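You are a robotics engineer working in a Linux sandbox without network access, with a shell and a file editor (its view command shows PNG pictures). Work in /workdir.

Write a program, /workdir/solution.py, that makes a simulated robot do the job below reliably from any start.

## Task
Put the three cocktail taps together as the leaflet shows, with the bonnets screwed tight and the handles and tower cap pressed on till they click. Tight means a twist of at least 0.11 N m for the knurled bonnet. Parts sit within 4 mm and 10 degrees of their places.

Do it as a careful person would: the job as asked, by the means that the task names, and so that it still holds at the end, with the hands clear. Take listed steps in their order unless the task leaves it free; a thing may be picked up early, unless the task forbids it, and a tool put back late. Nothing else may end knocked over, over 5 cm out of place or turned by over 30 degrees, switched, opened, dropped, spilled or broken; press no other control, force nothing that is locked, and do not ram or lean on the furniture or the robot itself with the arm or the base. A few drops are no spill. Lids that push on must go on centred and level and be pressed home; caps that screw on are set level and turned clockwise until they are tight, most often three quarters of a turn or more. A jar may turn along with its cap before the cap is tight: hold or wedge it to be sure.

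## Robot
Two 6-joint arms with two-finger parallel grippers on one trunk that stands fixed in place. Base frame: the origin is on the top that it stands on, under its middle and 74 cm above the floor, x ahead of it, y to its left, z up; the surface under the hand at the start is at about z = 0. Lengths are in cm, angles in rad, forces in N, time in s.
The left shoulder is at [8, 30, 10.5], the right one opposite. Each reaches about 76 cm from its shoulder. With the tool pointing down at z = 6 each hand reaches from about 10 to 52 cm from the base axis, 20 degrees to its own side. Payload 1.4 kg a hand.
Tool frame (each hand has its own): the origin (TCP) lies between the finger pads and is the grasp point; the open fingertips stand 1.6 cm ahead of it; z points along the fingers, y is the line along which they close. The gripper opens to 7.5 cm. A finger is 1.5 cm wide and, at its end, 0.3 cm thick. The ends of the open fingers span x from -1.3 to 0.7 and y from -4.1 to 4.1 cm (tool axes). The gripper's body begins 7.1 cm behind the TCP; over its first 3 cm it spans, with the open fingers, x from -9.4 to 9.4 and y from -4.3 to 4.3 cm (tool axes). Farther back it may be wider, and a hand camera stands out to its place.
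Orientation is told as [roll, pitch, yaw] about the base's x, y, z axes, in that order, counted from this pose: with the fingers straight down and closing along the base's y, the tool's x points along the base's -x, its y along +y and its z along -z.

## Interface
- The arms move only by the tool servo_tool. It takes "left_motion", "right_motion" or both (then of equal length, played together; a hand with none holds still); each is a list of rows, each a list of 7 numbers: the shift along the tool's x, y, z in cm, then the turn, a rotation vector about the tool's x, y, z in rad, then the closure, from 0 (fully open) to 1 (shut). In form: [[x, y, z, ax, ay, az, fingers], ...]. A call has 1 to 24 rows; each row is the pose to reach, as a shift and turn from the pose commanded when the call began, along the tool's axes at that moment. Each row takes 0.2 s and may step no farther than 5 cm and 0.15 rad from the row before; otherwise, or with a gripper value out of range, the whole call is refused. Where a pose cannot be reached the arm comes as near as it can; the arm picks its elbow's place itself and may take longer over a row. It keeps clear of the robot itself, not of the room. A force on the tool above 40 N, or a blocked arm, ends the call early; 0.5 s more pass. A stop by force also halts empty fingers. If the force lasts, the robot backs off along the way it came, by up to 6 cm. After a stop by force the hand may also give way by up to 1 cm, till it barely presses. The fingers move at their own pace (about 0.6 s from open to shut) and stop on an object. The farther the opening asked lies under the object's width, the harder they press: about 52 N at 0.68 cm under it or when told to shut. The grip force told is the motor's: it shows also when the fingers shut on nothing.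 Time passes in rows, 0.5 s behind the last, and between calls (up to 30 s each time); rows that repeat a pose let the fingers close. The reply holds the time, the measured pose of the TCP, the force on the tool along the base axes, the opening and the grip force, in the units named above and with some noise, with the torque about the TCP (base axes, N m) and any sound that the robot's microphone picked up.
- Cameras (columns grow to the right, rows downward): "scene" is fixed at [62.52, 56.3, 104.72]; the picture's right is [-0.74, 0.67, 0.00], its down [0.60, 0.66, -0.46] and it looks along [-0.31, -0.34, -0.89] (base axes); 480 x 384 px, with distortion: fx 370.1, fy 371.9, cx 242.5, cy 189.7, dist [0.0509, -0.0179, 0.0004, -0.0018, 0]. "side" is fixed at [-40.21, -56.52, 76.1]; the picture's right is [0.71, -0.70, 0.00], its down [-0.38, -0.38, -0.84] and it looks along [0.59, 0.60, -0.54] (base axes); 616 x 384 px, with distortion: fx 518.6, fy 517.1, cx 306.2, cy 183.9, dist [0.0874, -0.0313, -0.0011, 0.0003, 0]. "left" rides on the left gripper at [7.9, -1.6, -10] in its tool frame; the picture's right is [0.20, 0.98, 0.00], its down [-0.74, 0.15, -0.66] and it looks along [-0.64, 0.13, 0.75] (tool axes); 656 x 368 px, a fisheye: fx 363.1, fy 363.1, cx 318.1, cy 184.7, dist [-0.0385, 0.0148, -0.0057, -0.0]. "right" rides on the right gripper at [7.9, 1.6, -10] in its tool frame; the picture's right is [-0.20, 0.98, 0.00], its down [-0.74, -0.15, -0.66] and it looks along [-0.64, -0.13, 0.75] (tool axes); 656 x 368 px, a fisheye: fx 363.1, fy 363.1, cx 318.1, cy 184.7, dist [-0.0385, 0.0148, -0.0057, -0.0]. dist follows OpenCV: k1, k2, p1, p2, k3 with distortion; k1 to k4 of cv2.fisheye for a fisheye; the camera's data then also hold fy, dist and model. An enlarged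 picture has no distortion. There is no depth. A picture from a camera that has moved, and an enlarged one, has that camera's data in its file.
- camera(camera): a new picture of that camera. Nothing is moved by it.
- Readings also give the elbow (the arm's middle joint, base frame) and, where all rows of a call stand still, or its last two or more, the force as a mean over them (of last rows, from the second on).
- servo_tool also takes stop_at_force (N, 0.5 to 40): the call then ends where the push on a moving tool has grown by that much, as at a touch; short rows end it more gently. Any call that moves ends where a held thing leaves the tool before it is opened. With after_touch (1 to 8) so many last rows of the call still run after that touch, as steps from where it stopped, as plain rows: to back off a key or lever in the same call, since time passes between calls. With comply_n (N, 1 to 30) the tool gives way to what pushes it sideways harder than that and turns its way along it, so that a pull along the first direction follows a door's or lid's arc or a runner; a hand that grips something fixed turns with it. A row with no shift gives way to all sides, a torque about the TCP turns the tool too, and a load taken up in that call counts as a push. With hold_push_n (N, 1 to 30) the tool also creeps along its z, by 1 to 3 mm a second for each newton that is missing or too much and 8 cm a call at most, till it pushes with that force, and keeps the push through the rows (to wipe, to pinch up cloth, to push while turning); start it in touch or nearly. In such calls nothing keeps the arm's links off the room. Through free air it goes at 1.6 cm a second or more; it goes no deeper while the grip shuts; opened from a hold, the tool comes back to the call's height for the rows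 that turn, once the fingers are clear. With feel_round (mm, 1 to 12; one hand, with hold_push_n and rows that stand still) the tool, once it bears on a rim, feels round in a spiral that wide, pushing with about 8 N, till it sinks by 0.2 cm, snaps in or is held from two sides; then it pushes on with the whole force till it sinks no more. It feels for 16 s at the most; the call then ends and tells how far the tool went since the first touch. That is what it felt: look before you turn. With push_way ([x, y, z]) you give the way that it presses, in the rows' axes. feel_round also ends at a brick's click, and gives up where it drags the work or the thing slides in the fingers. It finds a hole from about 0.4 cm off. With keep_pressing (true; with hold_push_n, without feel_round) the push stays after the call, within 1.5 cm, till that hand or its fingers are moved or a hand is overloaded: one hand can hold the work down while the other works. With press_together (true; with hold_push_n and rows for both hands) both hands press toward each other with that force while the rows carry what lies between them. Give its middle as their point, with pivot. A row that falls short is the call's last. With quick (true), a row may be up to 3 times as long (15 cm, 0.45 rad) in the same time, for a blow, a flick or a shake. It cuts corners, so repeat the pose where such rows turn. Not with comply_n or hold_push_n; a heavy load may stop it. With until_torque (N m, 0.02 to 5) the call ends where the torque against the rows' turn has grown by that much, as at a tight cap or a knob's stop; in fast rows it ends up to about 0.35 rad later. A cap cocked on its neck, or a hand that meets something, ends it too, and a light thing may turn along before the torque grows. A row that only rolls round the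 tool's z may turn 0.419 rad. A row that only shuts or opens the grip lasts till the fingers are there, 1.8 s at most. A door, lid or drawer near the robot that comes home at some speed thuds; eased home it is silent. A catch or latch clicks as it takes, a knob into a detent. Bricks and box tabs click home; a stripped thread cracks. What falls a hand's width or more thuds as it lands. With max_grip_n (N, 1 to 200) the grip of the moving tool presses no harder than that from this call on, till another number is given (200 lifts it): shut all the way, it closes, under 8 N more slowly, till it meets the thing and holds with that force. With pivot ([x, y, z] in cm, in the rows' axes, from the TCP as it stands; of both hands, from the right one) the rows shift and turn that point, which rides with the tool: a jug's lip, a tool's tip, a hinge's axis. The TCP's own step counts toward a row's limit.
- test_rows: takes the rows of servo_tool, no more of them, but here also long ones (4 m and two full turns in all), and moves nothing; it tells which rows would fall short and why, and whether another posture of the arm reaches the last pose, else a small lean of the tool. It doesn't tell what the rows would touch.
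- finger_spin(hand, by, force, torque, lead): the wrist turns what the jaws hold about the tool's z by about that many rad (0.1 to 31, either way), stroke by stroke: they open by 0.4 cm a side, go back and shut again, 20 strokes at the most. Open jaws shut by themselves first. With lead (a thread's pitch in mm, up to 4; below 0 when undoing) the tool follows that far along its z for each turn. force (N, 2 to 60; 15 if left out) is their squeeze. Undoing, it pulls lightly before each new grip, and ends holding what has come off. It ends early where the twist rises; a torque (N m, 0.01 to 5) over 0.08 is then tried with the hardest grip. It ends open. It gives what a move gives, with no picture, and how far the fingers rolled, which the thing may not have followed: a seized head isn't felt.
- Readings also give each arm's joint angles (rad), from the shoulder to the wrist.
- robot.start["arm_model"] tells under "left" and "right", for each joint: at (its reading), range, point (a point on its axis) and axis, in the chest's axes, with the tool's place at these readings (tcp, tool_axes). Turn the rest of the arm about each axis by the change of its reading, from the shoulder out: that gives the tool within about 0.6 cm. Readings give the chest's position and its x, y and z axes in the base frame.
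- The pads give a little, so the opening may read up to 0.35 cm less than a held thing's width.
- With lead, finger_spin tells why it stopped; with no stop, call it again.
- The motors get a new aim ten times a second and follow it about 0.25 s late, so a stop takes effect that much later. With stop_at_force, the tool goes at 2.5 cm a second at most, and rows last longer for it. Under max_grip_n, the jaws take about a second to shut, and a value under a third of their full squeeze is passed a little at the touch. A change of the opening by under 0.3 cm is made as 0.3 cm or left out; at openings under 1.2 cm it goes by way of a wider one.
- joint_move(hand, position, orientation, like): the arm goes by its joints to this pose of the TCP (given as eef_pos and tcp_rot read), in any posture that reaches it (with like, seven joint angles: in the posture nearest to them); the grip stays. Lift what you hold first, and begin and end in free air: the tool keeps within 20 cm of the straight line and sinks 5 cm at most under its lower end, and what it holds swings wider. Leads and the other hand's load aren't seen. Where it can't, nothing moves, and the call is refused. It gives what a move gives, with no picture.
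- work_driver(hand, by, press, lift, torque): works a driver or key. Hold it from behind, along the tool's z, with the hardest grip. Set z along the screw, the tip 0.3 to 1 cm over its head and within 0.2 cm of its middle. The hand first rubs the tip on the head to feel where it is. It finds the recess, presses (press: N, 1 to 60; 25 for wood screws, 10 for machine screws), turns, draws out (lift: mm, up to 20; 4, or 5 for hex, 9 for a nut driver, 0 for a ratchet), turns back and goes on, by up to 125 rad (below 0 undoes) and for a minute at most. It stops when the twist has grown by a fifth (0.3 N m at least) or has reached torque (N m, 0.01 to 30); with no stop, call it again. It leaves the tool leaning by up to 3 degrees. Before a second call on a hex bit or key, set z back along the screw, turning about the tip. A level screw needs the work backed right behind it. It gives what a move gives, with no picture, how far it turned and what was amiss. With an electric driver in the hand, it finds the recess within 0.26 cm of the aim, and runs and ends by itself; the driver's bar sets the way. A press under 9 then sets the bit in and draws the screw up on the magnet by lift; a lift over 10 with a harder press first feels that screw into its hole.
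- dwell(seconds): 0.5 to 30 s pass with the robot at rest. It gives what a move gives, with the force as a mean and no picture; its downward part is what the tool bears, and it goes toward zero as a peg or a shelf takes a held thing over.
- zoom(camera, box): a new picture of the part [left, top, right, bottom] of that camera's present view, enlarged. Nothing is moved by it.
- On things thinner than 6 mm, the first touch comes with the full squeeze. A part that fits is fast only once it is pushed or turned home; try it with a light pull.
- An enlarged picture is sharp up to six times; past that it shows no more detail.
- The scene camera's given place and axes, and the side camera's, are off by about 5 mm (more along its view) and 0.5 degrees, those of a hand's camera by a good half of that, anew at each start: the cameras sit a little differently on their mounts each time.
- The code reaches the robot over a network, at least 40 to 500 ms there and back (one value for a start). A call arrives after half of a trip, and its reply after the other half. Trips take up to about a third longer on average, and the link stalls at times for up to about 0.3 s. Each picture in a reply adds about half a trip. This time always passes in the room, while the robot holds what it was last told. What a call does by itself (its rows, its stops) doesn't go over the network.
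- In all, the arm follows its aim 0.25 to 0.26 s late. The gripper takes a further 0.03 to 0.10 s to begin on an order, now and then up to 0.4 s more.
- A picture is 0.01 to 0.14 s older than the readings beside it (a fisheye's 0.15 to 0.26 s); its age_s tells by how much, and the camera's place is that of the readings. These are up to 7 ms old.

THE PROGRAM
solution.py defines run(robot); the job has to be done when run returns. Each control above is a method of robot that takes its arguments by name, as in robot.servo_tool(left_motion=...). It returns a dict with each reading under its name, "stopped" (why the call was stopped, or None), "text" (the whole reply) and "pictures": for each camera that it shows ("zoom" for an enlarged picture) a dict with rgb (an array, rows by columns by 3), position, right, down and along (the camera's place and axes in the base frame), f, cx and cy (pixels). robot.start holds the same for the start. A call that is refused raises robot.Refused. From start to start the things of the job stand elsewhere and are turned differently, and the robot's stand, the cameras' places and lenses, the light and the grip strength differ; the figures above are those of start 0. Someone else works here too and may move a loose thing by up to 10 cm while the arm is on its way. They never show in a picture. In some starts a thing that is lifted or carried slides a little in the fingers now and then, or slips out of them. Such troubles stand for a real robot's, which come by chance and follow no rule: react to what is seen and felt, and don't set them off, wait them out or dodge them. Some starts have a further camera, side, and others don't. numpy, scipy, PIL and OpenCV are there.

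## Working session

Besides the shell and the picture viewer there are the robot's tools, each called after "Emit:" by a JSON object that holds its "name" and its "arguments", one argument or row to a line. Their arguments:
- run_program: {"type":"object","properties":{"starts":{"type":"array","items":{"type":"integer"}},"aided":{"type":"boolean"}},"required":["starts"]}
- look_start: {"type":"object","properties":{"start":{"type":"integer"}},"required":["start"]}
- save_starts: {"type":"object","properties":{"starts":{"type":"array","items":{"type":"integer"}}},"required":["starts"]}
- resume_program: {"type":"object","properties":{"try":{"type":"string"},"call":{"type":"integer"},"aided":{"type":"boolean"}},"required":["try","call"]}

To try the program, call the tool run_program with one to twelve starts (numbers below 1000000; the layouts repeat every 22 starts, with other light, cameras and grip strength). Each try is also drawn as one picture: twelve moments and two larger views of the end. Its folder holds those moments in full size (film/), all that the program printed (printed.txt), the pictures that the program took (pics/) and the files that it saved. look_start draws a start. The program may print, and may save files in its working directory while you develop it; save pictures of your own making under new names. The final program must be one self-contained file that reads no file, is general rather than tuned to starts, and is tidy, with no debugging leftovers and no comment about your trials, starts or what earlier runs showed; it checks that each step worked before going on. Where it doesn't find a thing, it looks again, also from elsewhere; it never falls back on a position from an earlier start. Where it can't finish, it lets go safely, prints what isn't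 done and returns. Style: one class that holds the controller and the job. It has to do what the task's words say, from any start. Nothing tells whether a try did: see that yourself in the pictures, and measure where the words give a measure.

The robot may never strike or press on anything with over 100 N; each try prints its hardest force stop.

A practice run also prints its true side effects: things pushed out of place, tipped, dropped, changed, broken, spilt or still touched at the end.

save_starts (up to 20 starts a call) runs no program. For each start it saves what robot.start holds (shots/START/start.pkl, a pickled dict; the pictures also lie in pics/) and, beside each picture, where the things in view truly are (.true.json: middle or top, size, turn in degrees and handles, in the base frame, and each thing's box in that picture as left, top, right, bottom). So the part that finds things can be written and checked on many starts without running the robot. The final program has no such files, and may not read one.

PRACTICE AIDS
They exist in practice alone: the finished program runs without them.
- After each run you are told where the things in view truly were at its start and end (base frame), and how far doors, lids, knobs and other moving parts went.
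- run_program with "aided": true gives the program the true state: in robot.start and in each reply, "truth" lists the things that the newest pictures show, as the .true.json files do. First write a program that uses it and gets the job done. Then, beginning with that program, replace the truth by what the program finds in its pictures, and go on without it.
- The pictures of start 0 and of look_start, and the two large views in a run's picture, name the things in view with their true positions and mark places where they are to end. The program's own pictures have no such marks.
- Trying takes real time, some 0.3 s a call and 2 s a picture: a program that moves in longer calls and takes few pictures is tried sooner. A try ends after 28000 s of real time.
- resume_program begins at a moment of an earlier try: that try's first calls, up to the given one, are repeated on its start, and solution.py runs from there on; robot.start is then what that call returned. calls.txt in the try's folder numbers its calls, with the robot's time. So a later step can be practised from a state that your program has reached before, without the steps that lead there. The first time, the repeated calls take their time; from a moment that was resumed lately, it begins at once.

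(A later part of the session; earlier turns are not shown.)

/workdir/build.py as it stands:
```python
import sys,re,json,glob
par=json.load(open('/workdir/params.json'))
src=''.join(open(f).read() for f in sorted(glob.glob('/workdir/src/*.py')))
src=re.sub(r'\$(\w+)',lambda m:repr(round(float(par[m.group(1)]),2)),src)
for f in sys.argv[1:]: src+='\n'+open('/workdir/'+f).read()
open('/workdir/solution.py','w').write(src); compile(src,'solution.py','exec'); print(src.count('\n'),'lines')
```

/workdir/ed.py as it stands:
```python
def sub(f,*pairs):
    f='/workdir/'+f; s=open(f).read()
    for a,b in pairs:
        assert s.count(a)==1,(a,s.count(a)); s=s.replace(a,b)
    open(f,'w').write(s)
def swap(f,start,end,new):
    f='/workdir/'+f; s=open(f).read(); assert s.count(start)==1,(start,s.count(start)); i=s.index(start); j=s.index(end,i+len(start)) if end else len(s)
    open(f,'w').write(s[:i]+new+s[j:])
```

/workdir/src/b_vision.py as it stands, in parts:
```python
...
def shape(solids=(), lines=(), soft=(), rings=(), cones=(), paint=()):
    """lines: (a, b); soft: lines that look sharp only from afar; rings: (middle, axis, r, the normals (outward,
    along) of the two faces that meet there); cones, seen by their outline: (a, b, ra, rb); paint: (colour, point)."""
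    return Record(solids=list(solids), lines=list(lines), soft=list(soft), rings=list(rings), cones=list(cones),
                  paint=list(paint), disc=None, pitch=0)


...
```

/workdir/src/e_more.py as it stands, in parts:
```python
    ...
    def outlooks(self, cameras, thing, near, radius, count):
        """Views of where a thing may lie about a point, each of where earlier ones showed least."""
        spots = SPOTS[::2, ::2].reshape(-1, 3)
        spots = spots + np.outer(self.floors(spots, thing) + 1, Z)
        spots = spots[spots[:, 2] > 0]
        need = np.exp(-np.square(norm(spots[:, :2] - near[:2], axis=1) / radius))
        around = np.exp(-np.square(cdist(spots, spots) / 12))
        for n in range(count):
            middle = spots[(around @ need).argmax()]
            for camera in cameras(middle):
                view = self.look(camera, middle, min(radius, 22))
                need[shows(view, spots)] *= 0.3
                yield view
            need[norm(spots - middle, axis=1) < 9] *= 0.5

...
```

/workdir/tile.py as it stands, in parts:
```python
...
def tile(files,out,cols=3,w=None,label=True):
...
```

```bash
cd /workdir && cat src/b_vision.py
```

```text
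# ---------------------------------------------------------------- shapes and their edges

def shape(solids=(), lines=(), soft=(), rings=(), cones=(), paint=()):
    """lines: (a, b); soft: lines that look sharp only from afar; rings: (middle, axis, r, the normals (outward,
    along) of the two faces that meet there); cones, seen by their outline: (a, b, ra, rb); paint: (colour, point)."""
    return Record(solids=list(solids), lines=list(lines), soft=list(soft), rings=list(rings), cones=list(cones),
                  paint=list(paint), disc=None, pitch=0)


def joined(*parts):
    """One shape of several (pose, shape)."""
    whole = shape()
    for M, s in parts:
        whole.solids += moved(M, s.solids)
        whole.lines += [apply(M, ends) for ends in s.lines]
        whole.rings += [(apply(M, c), M[:3, :3] @ axis, *rest) for c, axis, *rest in s.rings]
        whole.cones += [(apply(M, a), apply(M, b), ra, rb) for a, b, ra, rb in s.cones]
        whole.paint += [(colour, apply(M, p)) for colour, p in s.paint]
    return whole


def lathe(profile, paint=()):
    """A shape turned about z. Its profile of (r, z) runs up the outside and in over the top."""
    profile = np.array(profile, float)
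    normals = np.diff(profile, axis=0)[:, ::-1] * [1, -1]
    normals /= norm(normals, axis=1, keepdims=True)
    rising = [(a, b) for a, b in zip(profile, profile[1:]) if b[1] > a[1]]
    return shape(solids=[cone(*a, *b) for a, b in rising],
                 rings=[(Z * z, Z, r, (m, n))
                        for (r, z), m, n in zip(profile[1:], normals, normals[1:]) if m @ n < 0.87],
                 cones=[(Z * a[1], Z * b[1], a[0], b[0]) for a, b in rising], paint=paint)


def ring(middle, r):
    return middle, Z, r, ((0, 1), (0, 1))


def frame(x0, x1, y0, y1, z):
    corners = [(x0, y0, z), (x1, y0, z), (x1, y1, z), (x0, y1, z)]
    return list(zip(corners, corners[1:] + corners[:1]))


def walls(a, b, thickness, height):
    """The four walls of a box that reaches a and b from its middle."""
    return [block((x, -b, 0), (x + thickness, b, height)) for x in (a - thickness, -a)] \
        + [block((-a, y, 0), (a, y + thickness, height)) for y in (b - thickness, -b)]


def rounded(lo, hi, r):
    """A block with rounded edges."""
    B = block(lo, hi)
    bevels = [np.r_[B[i, :3] + B[j, :3], B[i, 3] + B[j, 3] - 0.6 * r] * 0.5 ** 0.5
              for i in range(6) for j in range(i) if i % 3 != j % 3]
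    corners = list(product(*zip(np.add(lo, r), np.subtract(hi, r))))
    return shape(solids=[np.vstack([B] + bevels)],
                 cones=[(a, b, r, r) for a, b in product(corners, corners)
                        if a < b and np.not_equal(a, b).sum() == 1])


def edges(s, eye, step):
    """Points along the shape's edges and outlines as seen from eye, and their directions."""
    lines = np.reshape(s.lines + (s.soft if norm(eye) > 45 else []), (-1, 2, 3))
    if s.cones:
        a, b, ra, rb = (np.array(v, float).reshape(len(v), -1) for v in zip(*s.cones))
        length = norm(b - a, axis=1, keepdims=True)
        d = (b - a) / length
        height = ((eye - a) * d).sum(1, keepdims=True)
        u = eye - a - height * d
        far = norm(u, axis=1, keepdims=True) + 1e-9
        c = (ra + (rb - ra) * height / length) / far
        for k in (1, -1):
            w = (c * u + k * np.sqrt(np.maximum(1 - c * c, 0)) * np.cross(d, u)) / far
            lines = np.vstack([lines, np.stack([a + ra * w, b + rb * w], 1)[np.abs(c[:, 0]) < 0.98]])

    def spread(lengths):
        n = np.maximum(np.round(lengths / step), 1).astype(int)
        i = np.repeat(np.arange(len(n)), n)
        return i, ((np.arange(len(i)) - (np.cumsum(n) - n)[i] + 0.5) / n[i])[:, None]

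    d = lines[:, 1] - lines[:, 0]
    i, t = spread(norm(d, axis=1))
    points, ways = lines[i, 0] + t * d[i], d[i]
    if s.rings:
        middle, axis, r, faces = (np.array(v, float) for v in zip(*s.rings))
        u = np.cross(axis, Y)
        u /= norm(u, axis=1, keepdims=True)
        i, t = spread(2 * np.pi * r)
        out = np.cos(2 * np.pi * t) * u[i] + np.sin(2 * np.pi * t) * np.cross(axis, u)[i]
        rim = middle[i] + r[i, None] * out
        facing = (faces[i] @ np.stack([out, axis[i]], 1) @ (eye - rim)[..., None]).max((1, 2)) > 0
        points, ways = np.vstack([points, rim[facing]]), np.vstack([ways, np.cross(axis[i], out)[facing]])
    return points, ways / norm(ways, axis=1, keepdims=True)


def hull(s, step):
    """Points all over the shape."""
    return np.vstack([edges(s, eye, step)[0] for eye in ((50, 0, 40), (0, -50, -40))] + [c[:2] for c in s.cones])


def toppled(s, angle):
    """The pose of a shape that is tipped over by an angle and lies on the table."""
    return shift(z=-apply(turn(1, angle), hull(s, 0.2))[:, 2].min()) @ turn(1, angle)


# ---------------------------------------------------------------- pictures

def make_view(picture):
    """A pinhole picture with the camera's pose in the base frame."""
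    C = shift(*picture["position"])
    C[:3, :3] = Rotation.from_matrix(np.array([picture[k] for k in ("right", "down", "along")]).T).as_matrix()
    rgb = cv2.GaussianBlur(np.ascontiguousarray(picture["rgb"]).astype(np.float32), (0, 0), 0.6)
    return Record(rgb=rgb, tone=np.sqrt(rgb + 4), f=picture["f"], middle=np.array([picture["cx"], picture["cy"]]),
                  size=np.array(rgb.shape[1::-1]), pose=C, screens=[], maps={})


def project(view, points):
    return view.middle + view.f * points[..., :2] / np.maximum(points[..., 2:], 1e-3)


def shows(view, points):
    """Which points of the world show in a view."""
    Q = apply(inv(view.pose), points)
    uv = project(view, Q)
    ok = (Q[:, 2] > 5) & ((uv > 0) & (uv < view.size)).all(1)
    ok[ok] = ~hidden(points[ok], view.pose[:3, 3], view.screens)
    return ok


def outline(s, M, view, spacing, clip=True):
    """The shape's edge points that show in the view: in its own frame, in the camera's,
    in pixels, and their normals in the picture."""
    N = inv(view.pose) @ M
    eye = inv(N)[:3, 3]
    P, D = edges(s, eye, spacing * norm(eye) / view.f)
    Q = apply(N, P)
    uv = project(view, Q)
    ok = Q[:, 2] > 2
    if clip:
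        ok &= ((uv > 3) & (uv < view.size - 4)).all(1)
    ok[ok] = ~hidden(P[ok], eye, s.solids + moved(inv(M), view.screens))
    tangent = project(view, Q[ok] + 0.01 * D[ok] @ N[:3, :3].T) - uv[ok]
    tangent /= norm(tangent, axis=1, keepdims=True) + 1e-12
    return P[ok], Q[ok], uv[ok], tangent[:, ::-1] * [1, -1]


def edge_peaks(view, uv, normal, reach):
    """Offsets along the normals at which the picture has edges, and their weights."""
    k = np.arange(-reach - 1, reach + 1.01, 0.5)
    across = uv[:, None] + k[None, :, None] * normal[:, None]
    profile = 0
    for t in range(-2, 3):
        at = (across + t * (normal[:, ::-1] * [1, -1])[:, None]).astype(np.float32)
        profile = profile + cv2.remap(view.tone, at, None, cv2.INTER_LINEAR, borderMode=cv2.BORDER_REPLICATE) / 5
    slope = norm(profile[:, 2:] - profile[:, :-2], axis=2)
    a, b, c = slope[:, :-2], slope[:, 1:-1], slope[:, 2:]
    peak = (b > a) & (b >= c) & (b > 0.12)
    offset = k[2:-2] + 0.25 * (a - c) / np.where(peak, a - 2 * b + c, -1e9)
    return offset, np.where(peak, b * b / (b * b + 0.25), 0)


def fit(s, M, views, spread, widths=(6, 3, 1.5, 0.8), pivot=np.eye(4), expected=None):
    """Moves a shape from pose M till its edges lie on those of the pictures. spread tells how far it may
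    shift and turn about the pivot, from M or from where it is expected. Gives the pose, the share of
    the edges that was found, and how firmly the pictures fix the pose (an information matrix)."""
    prior = np.diag(np.square(2.0 / np.array(spread)))
    origin = inv((M if expected is None else expected) @ pivot)
    for width in widths:
        rows = []
        for view in views:
            P, Q, uv, normal = outline(s, M, view, 5)
            if len(P):
                g = view.f / Q[:, 2:] * np.c_[normal, -(normal * Q[:, :2]).sum(1) / Q[:, 2]]
                g = g @ (inv(view.pose) @ M @ pivot)[:3, :3]
                rows.append((np.c_[g, np.cross(apply(inv(pivot), P), g)],
                             *edge_peaks(view, uv, normal, int(3 * width + 2))))
        if sum(len(r[0]) for r in rows) < 12:
            return Record(pose=M, match=0.0, info=np.zeros((6, 6)), count=0)
        J, offset, weight = (np.vstack(v) for v in zip(*rows))
        so_far, x = untwist(origin @ M @ pivot), np.zeros(6)
        for _ in range(8):
            near = weight * np.exp(-0.5 * ((offset - (J @ x)[:, None]) / width) ** 2)
            total = near.sum(1)
            found = total / (total + 0.15)
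            info = J.T @ (J * found[:, None])
            x = np.linalg.solve(info + prior * width,
                                J.T @ ((near * offset).sum(1) / (total + 0.15)) - width * prior @ so_far)
        M = M @ pivot @ twist(x) @ inv(pivot)
    return Record(pose=M, match=found.mean(), info=info / 4, count=len(found))


def edge_maps(view, radius):
    """For eight directions, how much more than usual an edge runs that way within radius of each pixel."""
    if "edges" not in view.maps:
        gx, gy = (cv2.Sobel(view.tone, -1, *d) / 8 for d in ((1, 0), (0, 1)))
        xx, xy, yy = (cv2.GaussianBlur(v.sum(2), (0, 0), 1) for v in (gx * gx, gx * gy, gy * gy))
        across = [xx * np.cos(a) ** 2 + xy * np.sin(2 * a) + yy * np.sin(a) ** 2 for a in np.arange(8) * np.pi / 8]
        view.maps["edges"] = [np.maximum(v - 4 * (xx + yy - v), 0) / (xx + yy + 0.12) for v in across]
    if radius not in view.maps:
        disc = cv2.getStructuringElement(cv2.MORPH_ELLIPSE, (2 * radius + 1,) * 2)
        maps = np.array([cv2.GaussianBlur(cv2.dilate(m, disc), (0, 0), 0.5 * radius + 0.3)
                         for m in view.maps["edges"]])
        usual = cv2.blur(maps.mean(0), (8 * radius + 9,) * 2)
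        view.maps[radius] = np.pad(maps - usual, ((0, 0), (1, 1), (1, 1))).astype(np.float16)
    return view.maps[radius]


def colour_map(view, colour):
    """How much each pixel looks like the colour, from 0 to 1."""
    if "hues" not in view.maps:
        rgb = view.rgb + 6
        light = rgb.sum(2)
        grey = np.median((rgb / light[..., None])[::4, ::4].reshape(-1, 3), 0)
        r, g, b = np.moveaxis(rgb / np.clip(grey, (0.32, 0.32, 0.26), (0.41, 0.345, 0.35)), 2, 0)
        small = cv2.resize(light / 3, None, fx=0.125, fy=0.125, interpolation=cv2.INTER_AREA)
        around = cv2.resize(cv2.medianBlur(small.clip(0, 255).astype(np.uint8), 41), light.shape[::-1]) + 1.0
        view.maps["hues"] = (r - b) / (r + b), (r - g) / (r + g), light / 3 / around
    if colour not in view.maps:
        warm, red, bright = view.maps["hues"]

        def rise(v, lo, hi):
            return np.clip((v - lo) / (hi - lo), 0, 1)

        view.maps[colour] = np.pad({
            "brass": lambda: rise(warm, 0.12, 0.3) * rise(red, 0.24, 0.16) * rise(red, -0.04, 0.02),
            "wood": lambda: rise(warm, 0.08, 0.18) * rise(red, 0.02, 0.07) * rise(red, 0.3, 0.22),
            "red": lambda: rise(red, 0.3, 0.4),
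            "orange": lambda: rise(warm, 0.3, 0.45) * rise(red, 0.1, 0.16) * rise(red, 0.4, 0.32),
            "brown": lambda: rise(warm, 0.08, 0.16) * rise(red, 0.03, 0.08) * rise(bright, 0.9, 0.55),
            "green": lambda: rise(red, -0.12, -0.22),
            "dark": lambda: rise(bright, 0.85, 0.6) * rise(warm, 0.25, 0.15),
            "white": lambda: rise(bright, 1.15, 1.4) * rise(warm, 0.2, 0.1)}[colour](), 1)
    return view.maps[colour]


def pixels(view, points, offsets):
    """Rows and columns, in a map with a border, of camera points shifted by each of the offsets."""
    uv = project(view, points + (offsets @ view.pose[:3, :3])[:, None])
    uv = np.clip(uv + 1.5, 0, view.size + 1).astype(int)
    return uv[..., 1], uv[..., 0]


def painted(s, M, view, offsets=np.zeros((1, 3))):
    """How well the picture has the shape's colours at pose M shifted by each of the offsets."""
    if not s.paint:
        return np.zeros(len(offsets))
    colours, P = (np.array(v) for v in zip(*s.paint))
    N = inv(view.pose) @ M
    shown = ~hidden(P, inv(N)[:3, 3], s.solids + moved(inv(M), view.screens), 0.25)
    kinds = set(colours[shown])
    return sum((colour_map(view, c)[pixels(view, apply(N, P[shown & (colours == c)]), offsets)].mean(1)
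                for c in kinds), np.zeros(len(offsets))) / max(len(kinds), 1)


def scores(s, M, views, offsets, step):
    """How well the shape fits the pictures at pose M shifted by each of the offsets, which lie step apart."""
    total = np.zeros(len(offsets))
    for view in views:
        P, Q, _, normal = outline(s, M, view, 5, clip=False)
        if len(P) < 6:
            continue
        few = slice(None, None, 1 + len(P) // 200)
        radius = int(2 ** np.clip(np.round(np.log2(0.5 * step * view.f / norm(Q.mean(0)))), 0, 4))
        way = np.round(np.arctan2(normal[few, 1], normal[few, 0]) / (np.pi / 8)).astype(int) % 8
        total += edge_maps(view, radius)[(way, *pixels(view, Q[few], offsets))].mean(1, dtype=np.float32)
        total += 0.3 * painted(s, M, view, offsets)
    return total


def square(half, step):
    steps = np.arange(-round(half / step), round(half / step) + 1) * step
    return np.array([(x, y, 0.0) for x in steps for y in steps])


def search(s, poses, views, offsets, step, count=1, apart=3.0, allowed=None, mark=0 * X):
    """The best places of a shape, shifted from any of the poses by any of the offsets: (score, place, pose)."""
    table = np.array([scores(s, M, views, offsets, step) for M in poses])
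    places = np.array([apply(M, mark) + offsets for M in poses])
    if allowed:
        table[~allowed(places.reshape(-1, 3)).reshape(table.shape)] = -9
    found = []
    while len(found) < count and table.max() > -9:
        i, j = np.unravel_index(table.argmax(), table.shape)
        found.append((table[i, j], shift(*offsets[j]) @ poses[i], poses[i]))
        table[norm(places - places[i, j], axis=2) < apart] = -9
    return found


def evidence(seen):
    return (seen.match - 0.45) * seen.count


def on_edge(view, uv, normal, width):
    """How surely the picture has an edge through each of the pixels, across its normal."""
    offset, weight = edge_peaks(view, uv, normal, 4)
    total = (weight * np.exp(-0.5 * (offset / width) ** 2)).sum(1)
    return total / (total + 0.15)


def judged(s, seen, view):
    """A fit with how well its colours agree, how much of the shape shows, and the share of its edges
    that are its own: that are found, and do not run on past its ends like those of something longer."""
    whole = len(outline(s, seen.pose, altered(view, screens=[]), 5, clip=False)[0])
    _, Q, uv, normal = outline(s, seen.pose, view, 5)
    own = 0.0
    if len(uv) > 11:
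        tangent, past = normal[:, ::-1] * [1, -1], 0.3 * view.f / norm(Q.mean(0))
        along = tangent @ uv.T - (tangent * uv).sum(1, keepdims=True)
        onward = [on_edge(view, uv + tangent * far[:, None], normal, 1.5)
                  for far in (along.max(1) + past, along.min(1) - past)]
        own = (on_edge(view, uv, normal, 0.9) * (1 - np.maximum(*onward))).mean()
    return altered(seen, paint=painted(s, seen.pose, view)[0], share=seen.count / max(whole, 1), own=own, view=view)


def track(s, poses, view, reach, spread, pivot, level=False, roll=0):
    """Fits a shape that lies within reach of one of the poses, the likeliest first, shifted level or across the view.
    A row of bars also fits some bars off, and a disc however it is turned: that is tried by up to roll degrees."""
    ray = (poses[0] @ pivot)[:3, 3] - view.pose[:3, 3]
    scale = view.f / norm(ray)
    step = max(reach / 14, 3 / scale)
    offsets = square(reach, step)
    if not level:
        across = np.cross(ray, view.pose[:3, 0])
        offsets = offsets[:, :2] @ [v / norm(v) for v in (across, np.cross(ray, across))]
    starts = search(s, poses, [view], offsets, step, 3, 2.5 * step) + [(0, pose, pose) for pose in poses[:4]]
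    widths = np.geomspace(0.9 * step * scale, 0.9, 6)
    seen = max((fit(s, M, [view], spread, widths, pivot, pose) for _, M, pose in starts), key=evidence)
    twins = [shift(y=k * s.pitch) for k in range(-3, 4) if s.pitch]
    if s.disc is not None and roll:
        twins, pivot = [s.disc @ turn(2, a * DEG) @ inv(s.disc) for a in range(-roll, roll + 1, 4)], s.disc
    seen = max((fit(s, seen.pose @ twin, [view], [0.15] * 3 + [0.02, 0.03, 0.05],
                    np.geomspace(0.06 * scale + 1, 0.9, 4), pivot) for twin in twins), key=evidence, default=seen)
    return judged(s, seen, view)
```

```bash
cd /workdir && cat > e1.py <<'EOF'
from ed import sub, swap
sub('src/e_more.py',("        for n in range(count):\n            middle = spots","        for _ in range(count):\n            middle = spots"))
EOF
python3 e1.py && python3 build.py && cp solution.py old/solution_048.py && cp src/* old/src_048/
```

```text
2283 lines
```

Emit:
{"name": "run_program", "arguments": {
  "starts": [229,222]
}}

```text
start 229: the program ran to its end; ended at 3660 s after 1320 calls; force stops 0; side effects: none; picture: runs/048_start229/film.png
truly, at the start (base frame, cm): drip tray middle [79.0, 12.0, 1.1], turned -178.0 degrees; drip grate middle [78.4, -2.8, 1.6], turned -163.0 degrees; negroni badge middle [24.2, -18.6, 4.7], turned 164.0 degrees; valve lever middle [32.3, -15.6, 2.8], turned 164.0 degrees; nylon bush middle [45.8, 19.6, 0.5], turned 176.0 degrees; spritz badge middle [17.4, -16.7, 4.7], turned 164.0 degrees; valve lever middle [25.6, -13.6, 2.8], turned 164.0 degrees; nylon bush middle [19.5, 6.8, 0.5], turned -147.0 degrees; mojito badge middle [30.9, -20.6, 4.7], turned 164.0 degrees; valve lever middle [18.9, -11.7, 2.8], turned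 164.0 degrees; nylon bush middle [26.5, -1.7, 0.5], turned -144.0 degrees; tower cap middle [70.6, -17.1, 1.5], turned 176.0 degrees; knurled bonnet middle [21.7, -1.9, 1.1], turned -154.0 degrees; tap handle middle [29.4, -25.6, 5.5], turned 164.0 degrees; knurled bonnet middle [23.0, 15.6, 1.1], turned -168.0 degrees; tap handle middle [22.7, -23.6, 5.5], turned 164.0 degrees
truly, at the end (base frame, cm): drip tray middle [50.5, 2.6, 1.7], turned 180.0 degrees; drip grate middle [50.5, 2.6, 2.6], turned 179.0 degrees; negroni badge middle [58.3, -4.5, 21.9], turned 180.0 degrees; valve lever middle [50.5, 0.7, 20.1], turned -175.0 degrees; nylon bush middle [58.3, 0.7, 19.9], turned 106.0 degrees; spritz badge middle [50.5, -4.5, 21.9], turned 180.0 degrees; valve lever middle [58.3, 0.7, 20.1], turned -163.0 degrees; nylon bush middle [42.7, 0.7, 19.9], turned -107.0 degrees; mojito badge middle [42.7, -4.5, 21.9], turned -180.0 degrees; valve lever middle [42.7, 0.7, 20.1], turned -162.0 degrees; nylon bush middle [50.5, 0.7, 19.9], turned -100.0 degrees; tower cap middle [50.5, -9.3, 20.5], turned -173.0 degrees; knurled bonnet middle [58.3, 0.7, 19.7], turned -108.0 degrees; tap handle middle [42.7, 0.7, 25.0], turned -170.0 degrees; knurled bonnet middle [50.5, 0.7, 19.7], turned -127.0 degrees; tap handle middle [50.5, 0.7, 25.0], turned -151.0 degrees
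Setback: a pose is out of the left arm's reach
Setback: the bush does not show in the hand
Setback: the bush does not show in the hand
Setback: the bonnet is not where it was
All parts are mounted.

start 222: the program ran to its end; ended at 2246 s after 880 calls; force stops 0; side effects: none; picture: runs/048_start222/film.png
truly, at the start (base frame, cm): drip tray middle [21.2, 13.6, 1.1], turned -124.0 degrees; drip grate middle [38.3, 21.1, 1.6], turned -93.0 degrees; negroni badge middle [44.9, -36.9, 4.7], turned -90.0 degrees; valve lever middle [39.7, -29.9, 2.8], turned -90.0 degrees; nylon bush middle [25.0, -28.4, 0.5], turned -82.0 degrees; spritz badge middle [44.8, -43.9, 4.7], turned -90.0 degrees; valve lever middle [39.7, -36.9, 2.8], turned -90.0 degrees; nylon bush middle [18.2, -28.8, 0.5], turned -85.0 degrees; mojito badge middle [44.9, -29.9, 4.7], turned -90.0 degrees; valve lever middle [39.6, -43.9, 2.8], turned -90.0 degrees; nylon bush middle [34.0, -49.8, 0.5], turned -83.0 degrees; tower cap middle [48.3, 13.6, 1.5], turned -68.0 degrees; knurled bonnet middle [29.6, -27.4, 1.1], turned -70.0 degrees; tap handle middle [50.1, -29.9, 5.5], turned -90.0 degrees; knurled bonnet middle [16.2, -41.3, 1.1], turned -92.0 degrees; tap handle middle [50.1, -36.9, 5.5], turned -90.0 degrees
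truly, at the end (base frame, cm): drip tray middle [27.4, -9.6, 1.7], turned -90.0 degrees; drip grate middle [27.4, -9.6, 2.6], turned -90.0 degrees; negroni badge middle [34.5, -1.7, 21.9], turned -89.0 degrees; valve lever middle [29.3, -17.3, 20.1], turned -61.0 degrees; nylon bush middle [29.3, -9.5, 19.9], turned -54.0 degrees; spritz badge middle [34.5, -9.5, 21.9], turned -88.0 degrees; valve lever middle [29.3, -9.5, 20.1], turned -29.0 degrees; nylon bush middle [29.3, -17.3, 19.9], turned -157.0 degrees; mojito badge middle [34.5, -17.3, 21.9], turned -88.0 degrees; valve lever middle [29.3, -1.7, 20.1], turned -20.0 degrees; nylon bush middle [29.3, -1.7, 19.9], turned 7.0 degrees; tower cap middle [39.3, -9.5, 20.5], turned -97.0 degrees; knurled bonnet middle [29.3, -1.7, 19.7], turned -27.0 degrees; tap handle middle [29.3, -1.7, 25.0], turned -39.0 degrees; knurled bonnet middle [29.3, -17.3, 19.7], turned 63.0 degrees; tap handle middle [29.3, -9.5, 25.0], turned -51.0 degrees
Setback: the left hand does not get down to the tray
Setback: the handle slipped out of the fingers
All parts are mounted.
```

View /workdir/runs/048_start229/film.png

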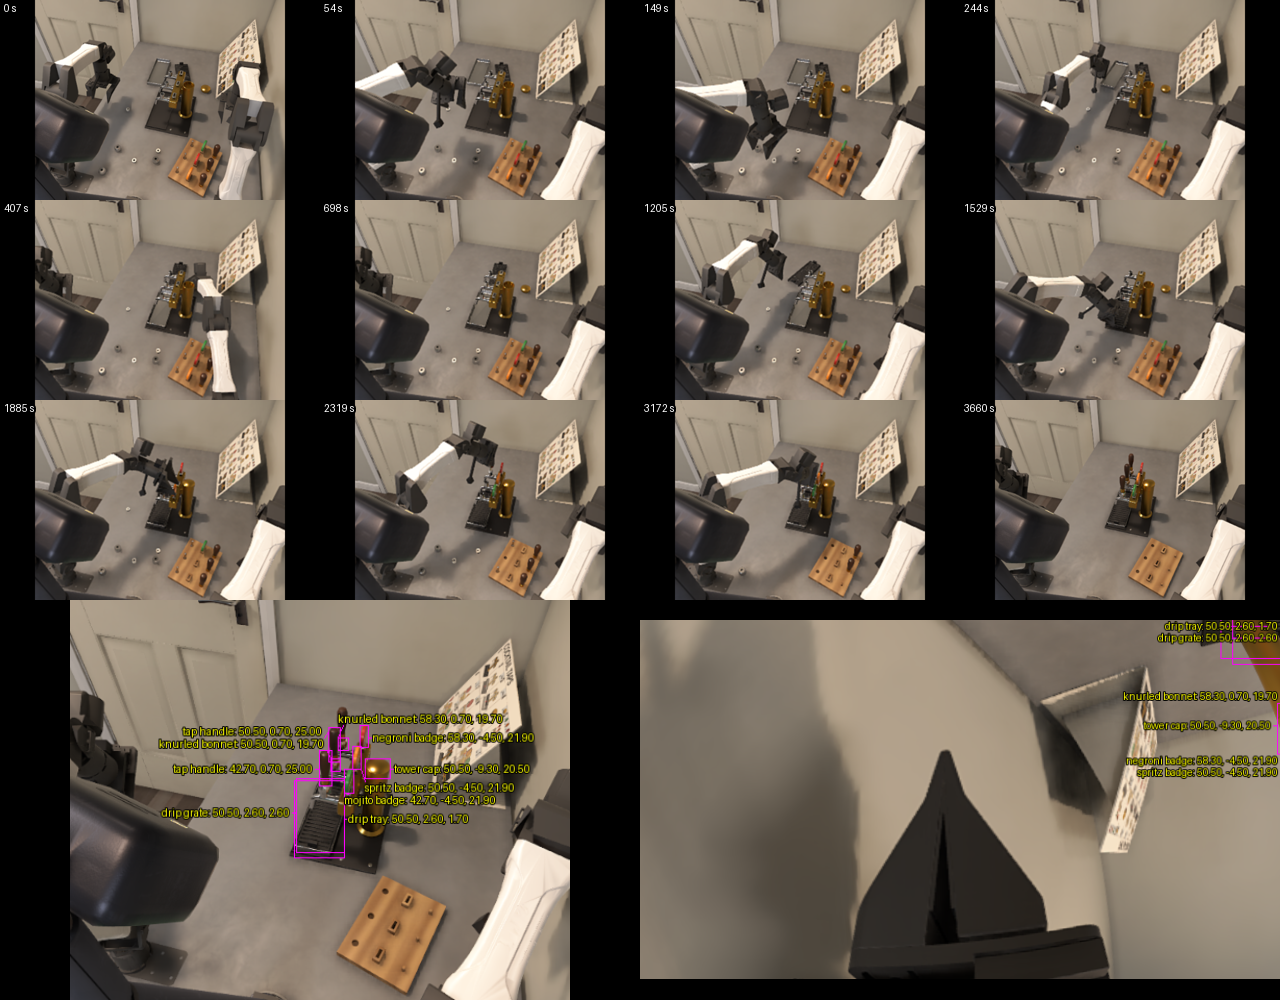

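View /workdir/runs/048_start222/film.png

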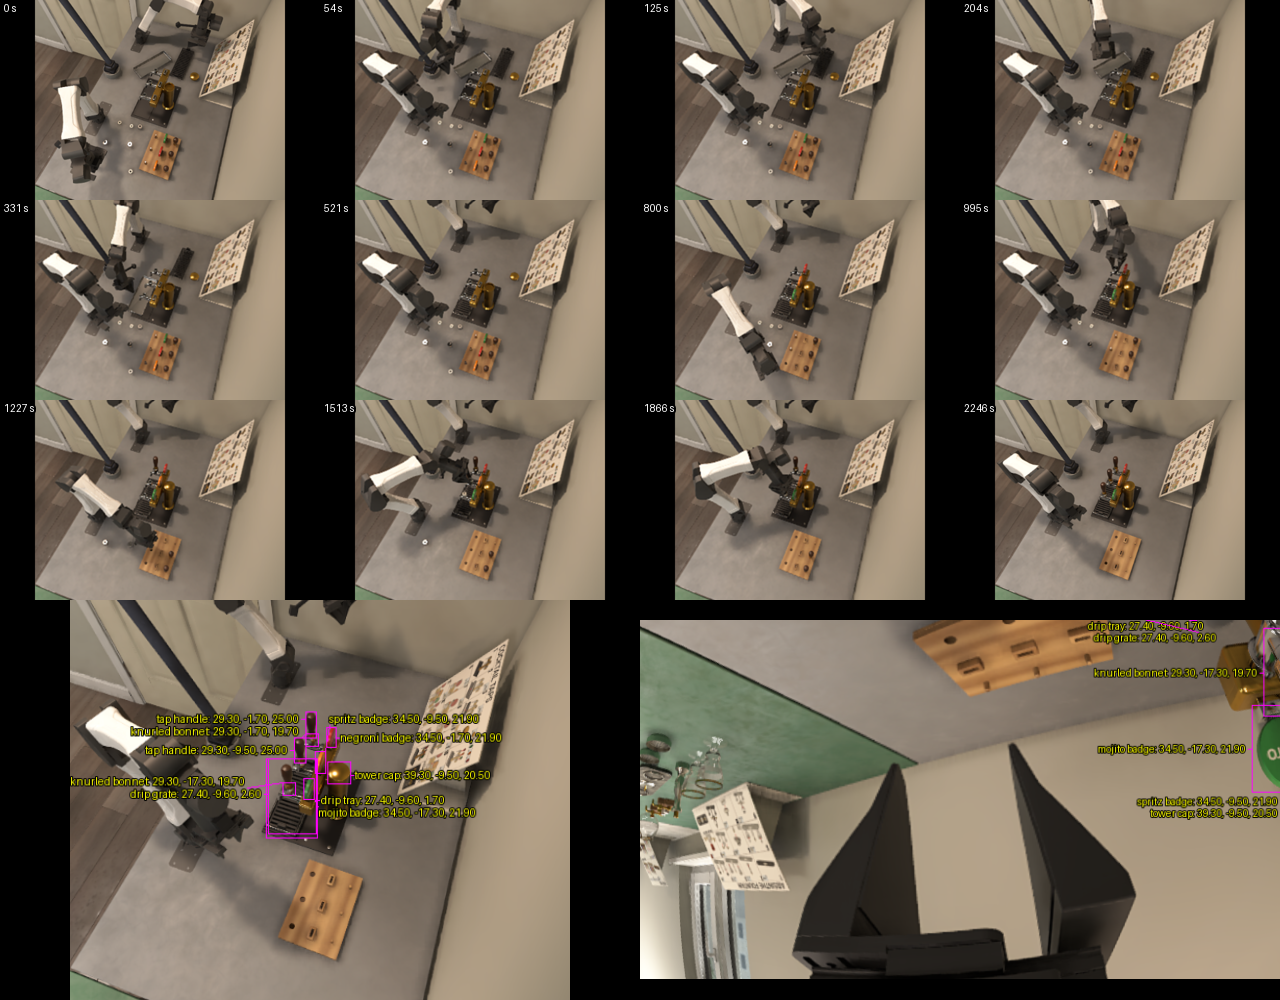

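```bash
cd /workdir; ls runs/048_start229; cat runs/048_start229/printed.txt; grep -c . runs/048_start229/calls.txt; head -5 runs/048_start229/calls.txt | cut -c1-250
```

```text
calls.txt
film
film.png
pics
printed.txt
solution.py
Setback: a pose is out of the left arm's reach
Setback: the bush does not show in the hand
Setback: the bush does not show in the hand
Setback: the bonnet is not where it was
All parts are mounted.
1320
1 3.1 s servo_tool
2 6.3 s servo_tool
3 6.5 s zoom
4 7.0 s zoom
5 9.7 s zoom
```

```bash
cd /workdir && ls runs/048_start229/pics | wc -l; ls runs/048_start229/pics | sed -n '1,6p;300,306p'; awk '{print $1,$2,$4}' runs/048_start229/calls.txt | awk 'NR>1{d=$2-p; if(d>20) print $0, d} {p=$2}' | head -80; cat show.py | head -40
```

```text
590
000_left.json
000_left.png
000_right.json
000_right.png
000_scene.json
000_scene.png
263_zoom.png
269_zoom.json
269_zoom.png
281_zoom.json
281_zoom.png
282_zoom.json
282_zoom.png
154 386.8 servo_tool 34.2
180 499.0 servo_tool 31.7
201 585.9 servo_tool 33.7
205 624.7 servo_tool 31.6
221 698.2 servo_tool 34.2
247 808.2 servo_tool 31.7
265 883.1 servo_tool 28.3
284 964.6 servo_tool 26.6
302 1038.9 servo_tool 25.9
321 1121.1 servo_tool 28.6
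340 1204.7 servo_tool 28.8
359 1290.2 servo_tool 28.9
378 1378.3 servo_tool 31.9
671 2036.0 servo_tool 30.6
738 2250.1 servo_tool 31.4
import sys
from dev import *
def pics(run):
    L=pickle.load(open(run+'/log.pkl','rb')); zs=[e[0] for e in L['log'] if e[1]=='zoom']
    fs=sorted(glob.glob(run+'/pics/*_zoom.png'),key=lambda f:int(f.split('/')[-1].split('_')[0]))[-len(zs):]
    return L,dict(zip(zs,fs))
def load(f):
    j=json.load(open(f[:-4]+'.json')); j['rgb']=cv2.imread(f)[:,:,::-1]; v=make_view(j); return v
if __name__=='__main__':
    a=sys.argv[1:]; run=lastrun()
    if a and a[0].startswith('r'): run=glob.glob('/workdir/runs/%03d*'%int(a[0][1:]))[0] if '_' not in a[0] else '/workdir/runs/'+a[0][1:]; a=a[1:]
    cols=3; w=520; raw=False
    while a and a[0][0] in 'cwx':
        if a[0][0]=='c': cols=int(a[0][1:])
        elif a[0][0]=='w': w=int(a[0][1:])
        else: raw=True
        a=a[1:]
    L,P=pics(run); ims=[]; want=[]
    for x in a:
        if '-' in x: lo,hi=map(int,x.split('-')); want+=[n for n in P if lo<=n<=hi]
        else: want.append(int(x))
    for n in (want or P):
        v=load(P[n]); k=w/max(v.size); im=cv2.resize((255*(cv2.imread(P[n])/255)**.75).astype(np.uint8),None,fx=k,fy=k,interpolation=cv2.INTER_AREA if k<1 else cv2.INTER_CUBIC); t=str(n)
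        for F in L['fits']:
            if F['n']==n and not raw:
                v.pose=F['C']; v.screens=F['screens']; draw(F['s'],F['M'],v,im,k,spacing=7/k,col=(0,255,0) if F['match']>.6 else (0,0,255)); t+=' %s %.2f'%(F['who'][:7],F['match'])
        cv2.putText(im,t[:60],(4,16),0,.5,(0,255,255),1); ims.append(im)
    tile(ims,'/workdir/view/a.png',cols)
```

```bash
cd /workdir && cat > mp.py <<'EOF'
import sys,glob,cv2,numpy as np
from dev import tile
run='/workdir/runs/'+sys.argv[1]; lo,hi=int(sys.argv[2]),int(sys.argv[3]); cols=int(sys.argv[4]) if len(sys.argv)>4 else 5; w=int(sys.argv[5]) if len(sys.argv)>5 else 320; step=int(sys.argv[6]) if len(sys.argv)>6 else 1
zs=[int(l.split()[0]) for l in open(run+'/calls.txt') if l.split()[-1]=='zoom']
fs=sorted(glob.glob(run+'/pics/*_zoom.png'),key=lambda f:int(f.split('/')[-1].split('_')[0]))[-len(zs):]
ims=[]
for n,f in [(n,f) for n,f in zip(zs,fs) if lo<=n<=hi][::step]:
    im=cv2.imread(f); k=w/max(im.shape[:2]); im=cv2.resize((255*(im/255)**.75).astype(np.uint8),None,fx=k,fy=k,interpolation=cv2.INTER_AREA)
    cv2.putText(im,str(n),(4,16),0,.55,(0,255,255),2); ims.append(im)
print(len(zs),len(fs),len(ims)); tile(ims,'/workdir/view/a.png',cols)
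EOF
python3 mp.py 048_start229 135 400 6 270
```

```text
291 291 71
```

View /workdir/view/a.png

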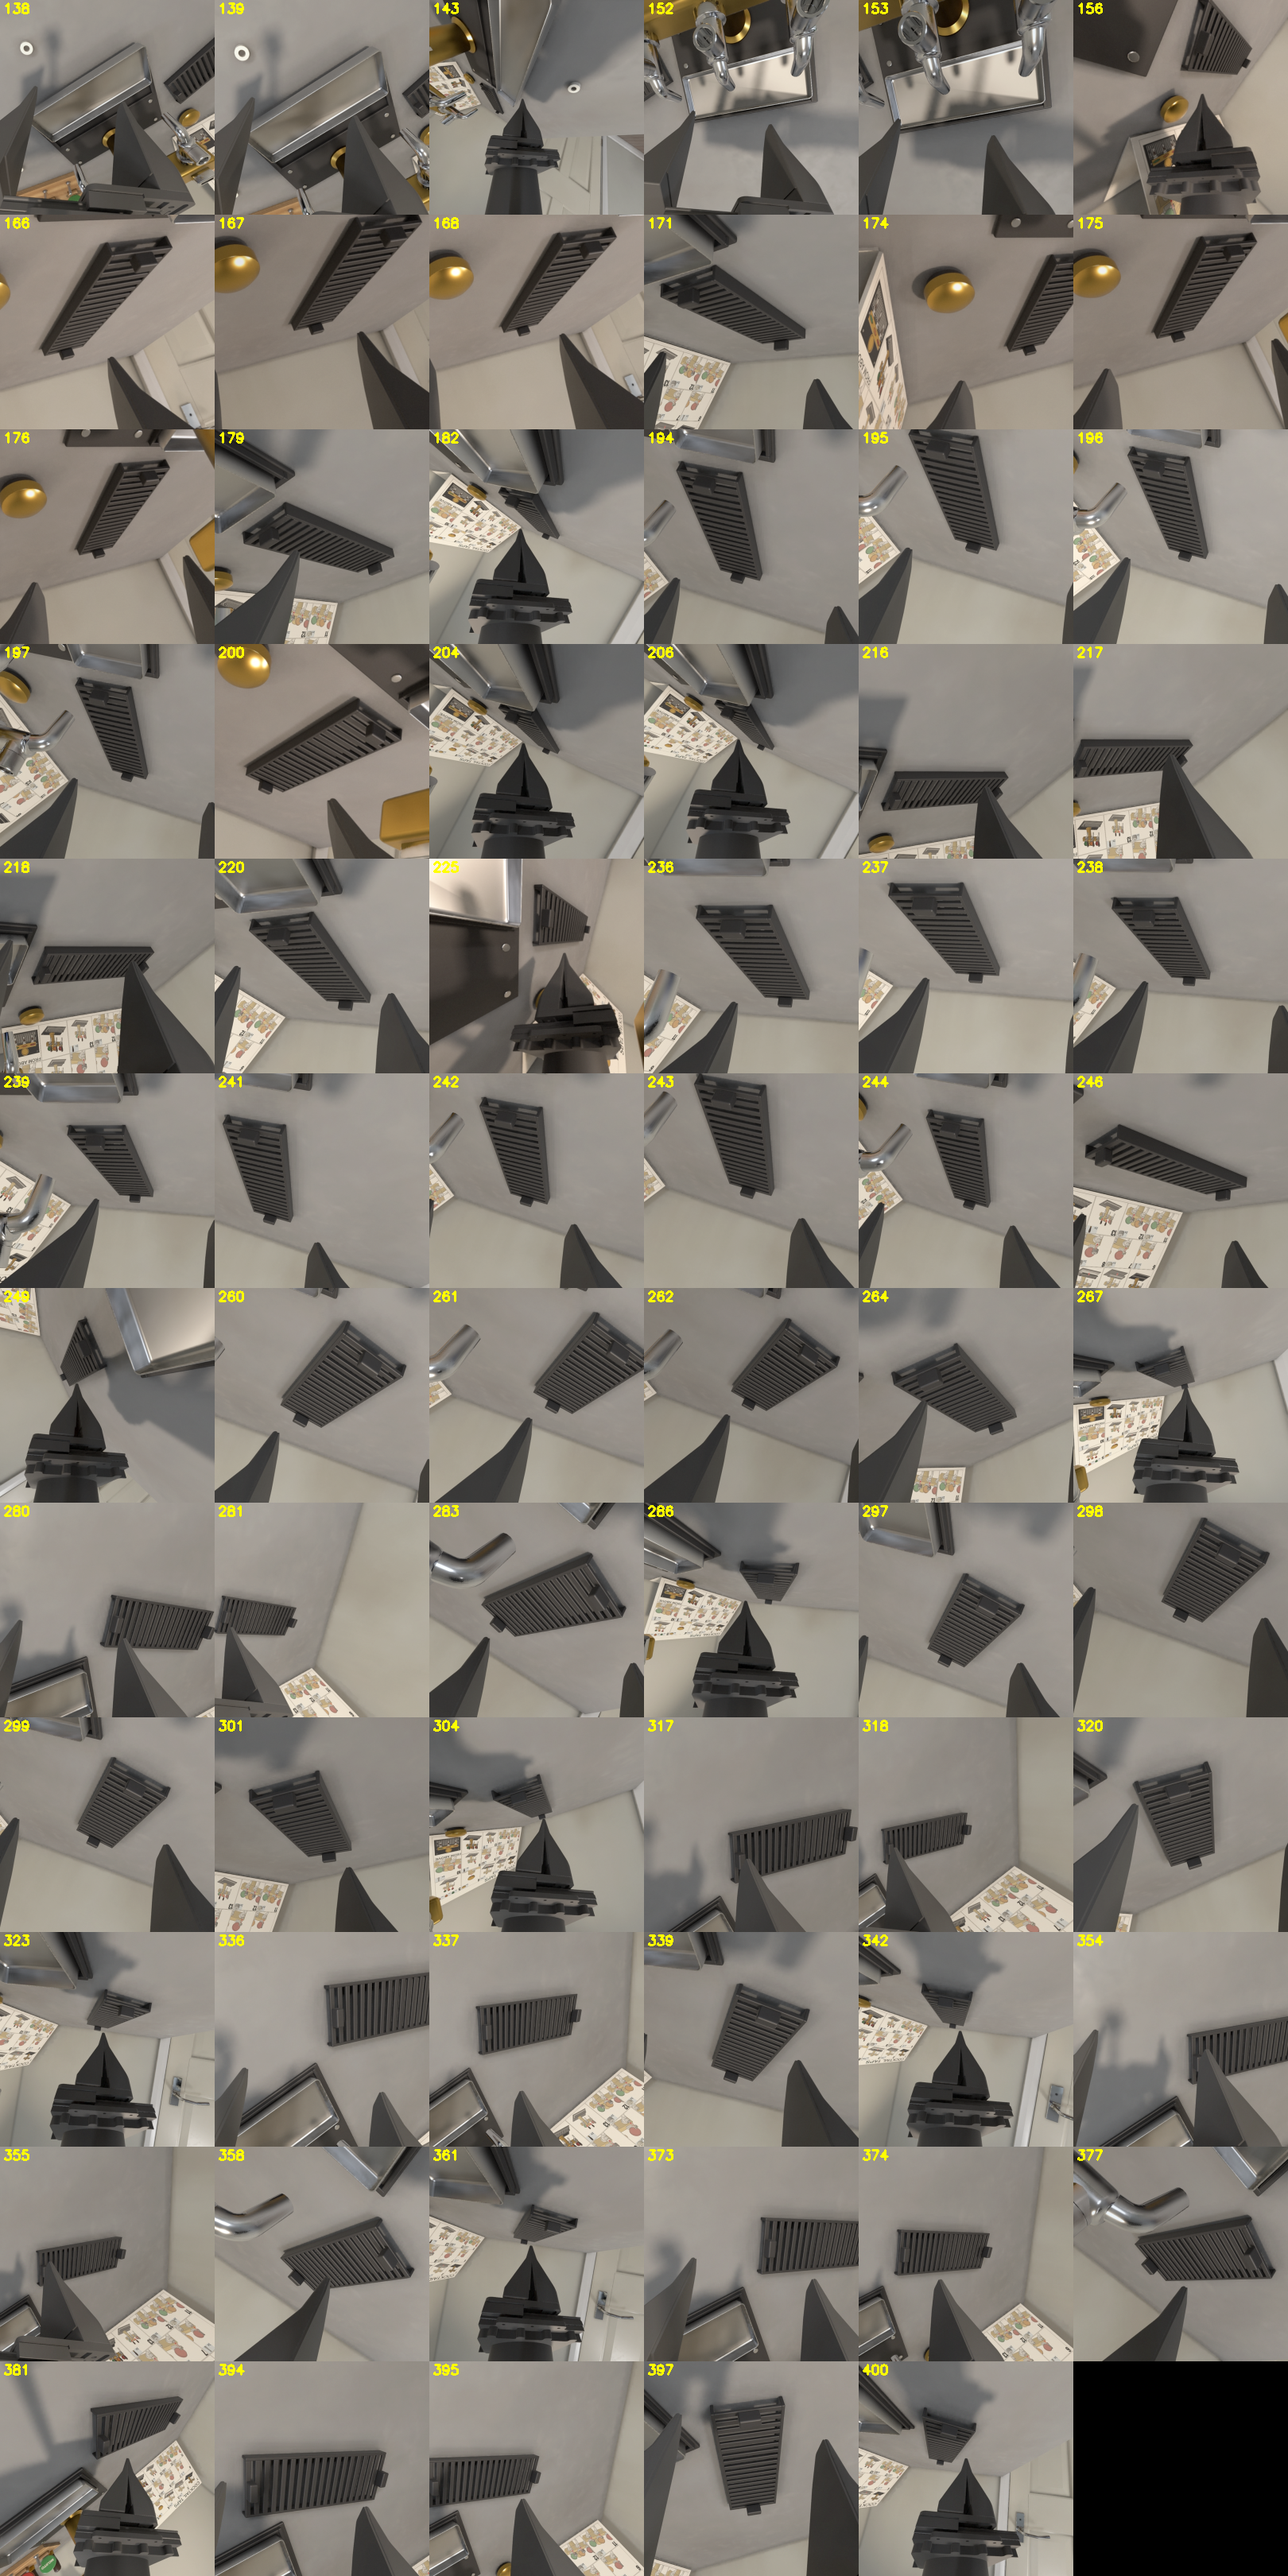

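```bash
cd /workdir && python3 mp.py 048_start229 630 790 8 200
```

```text
291 291 36
```

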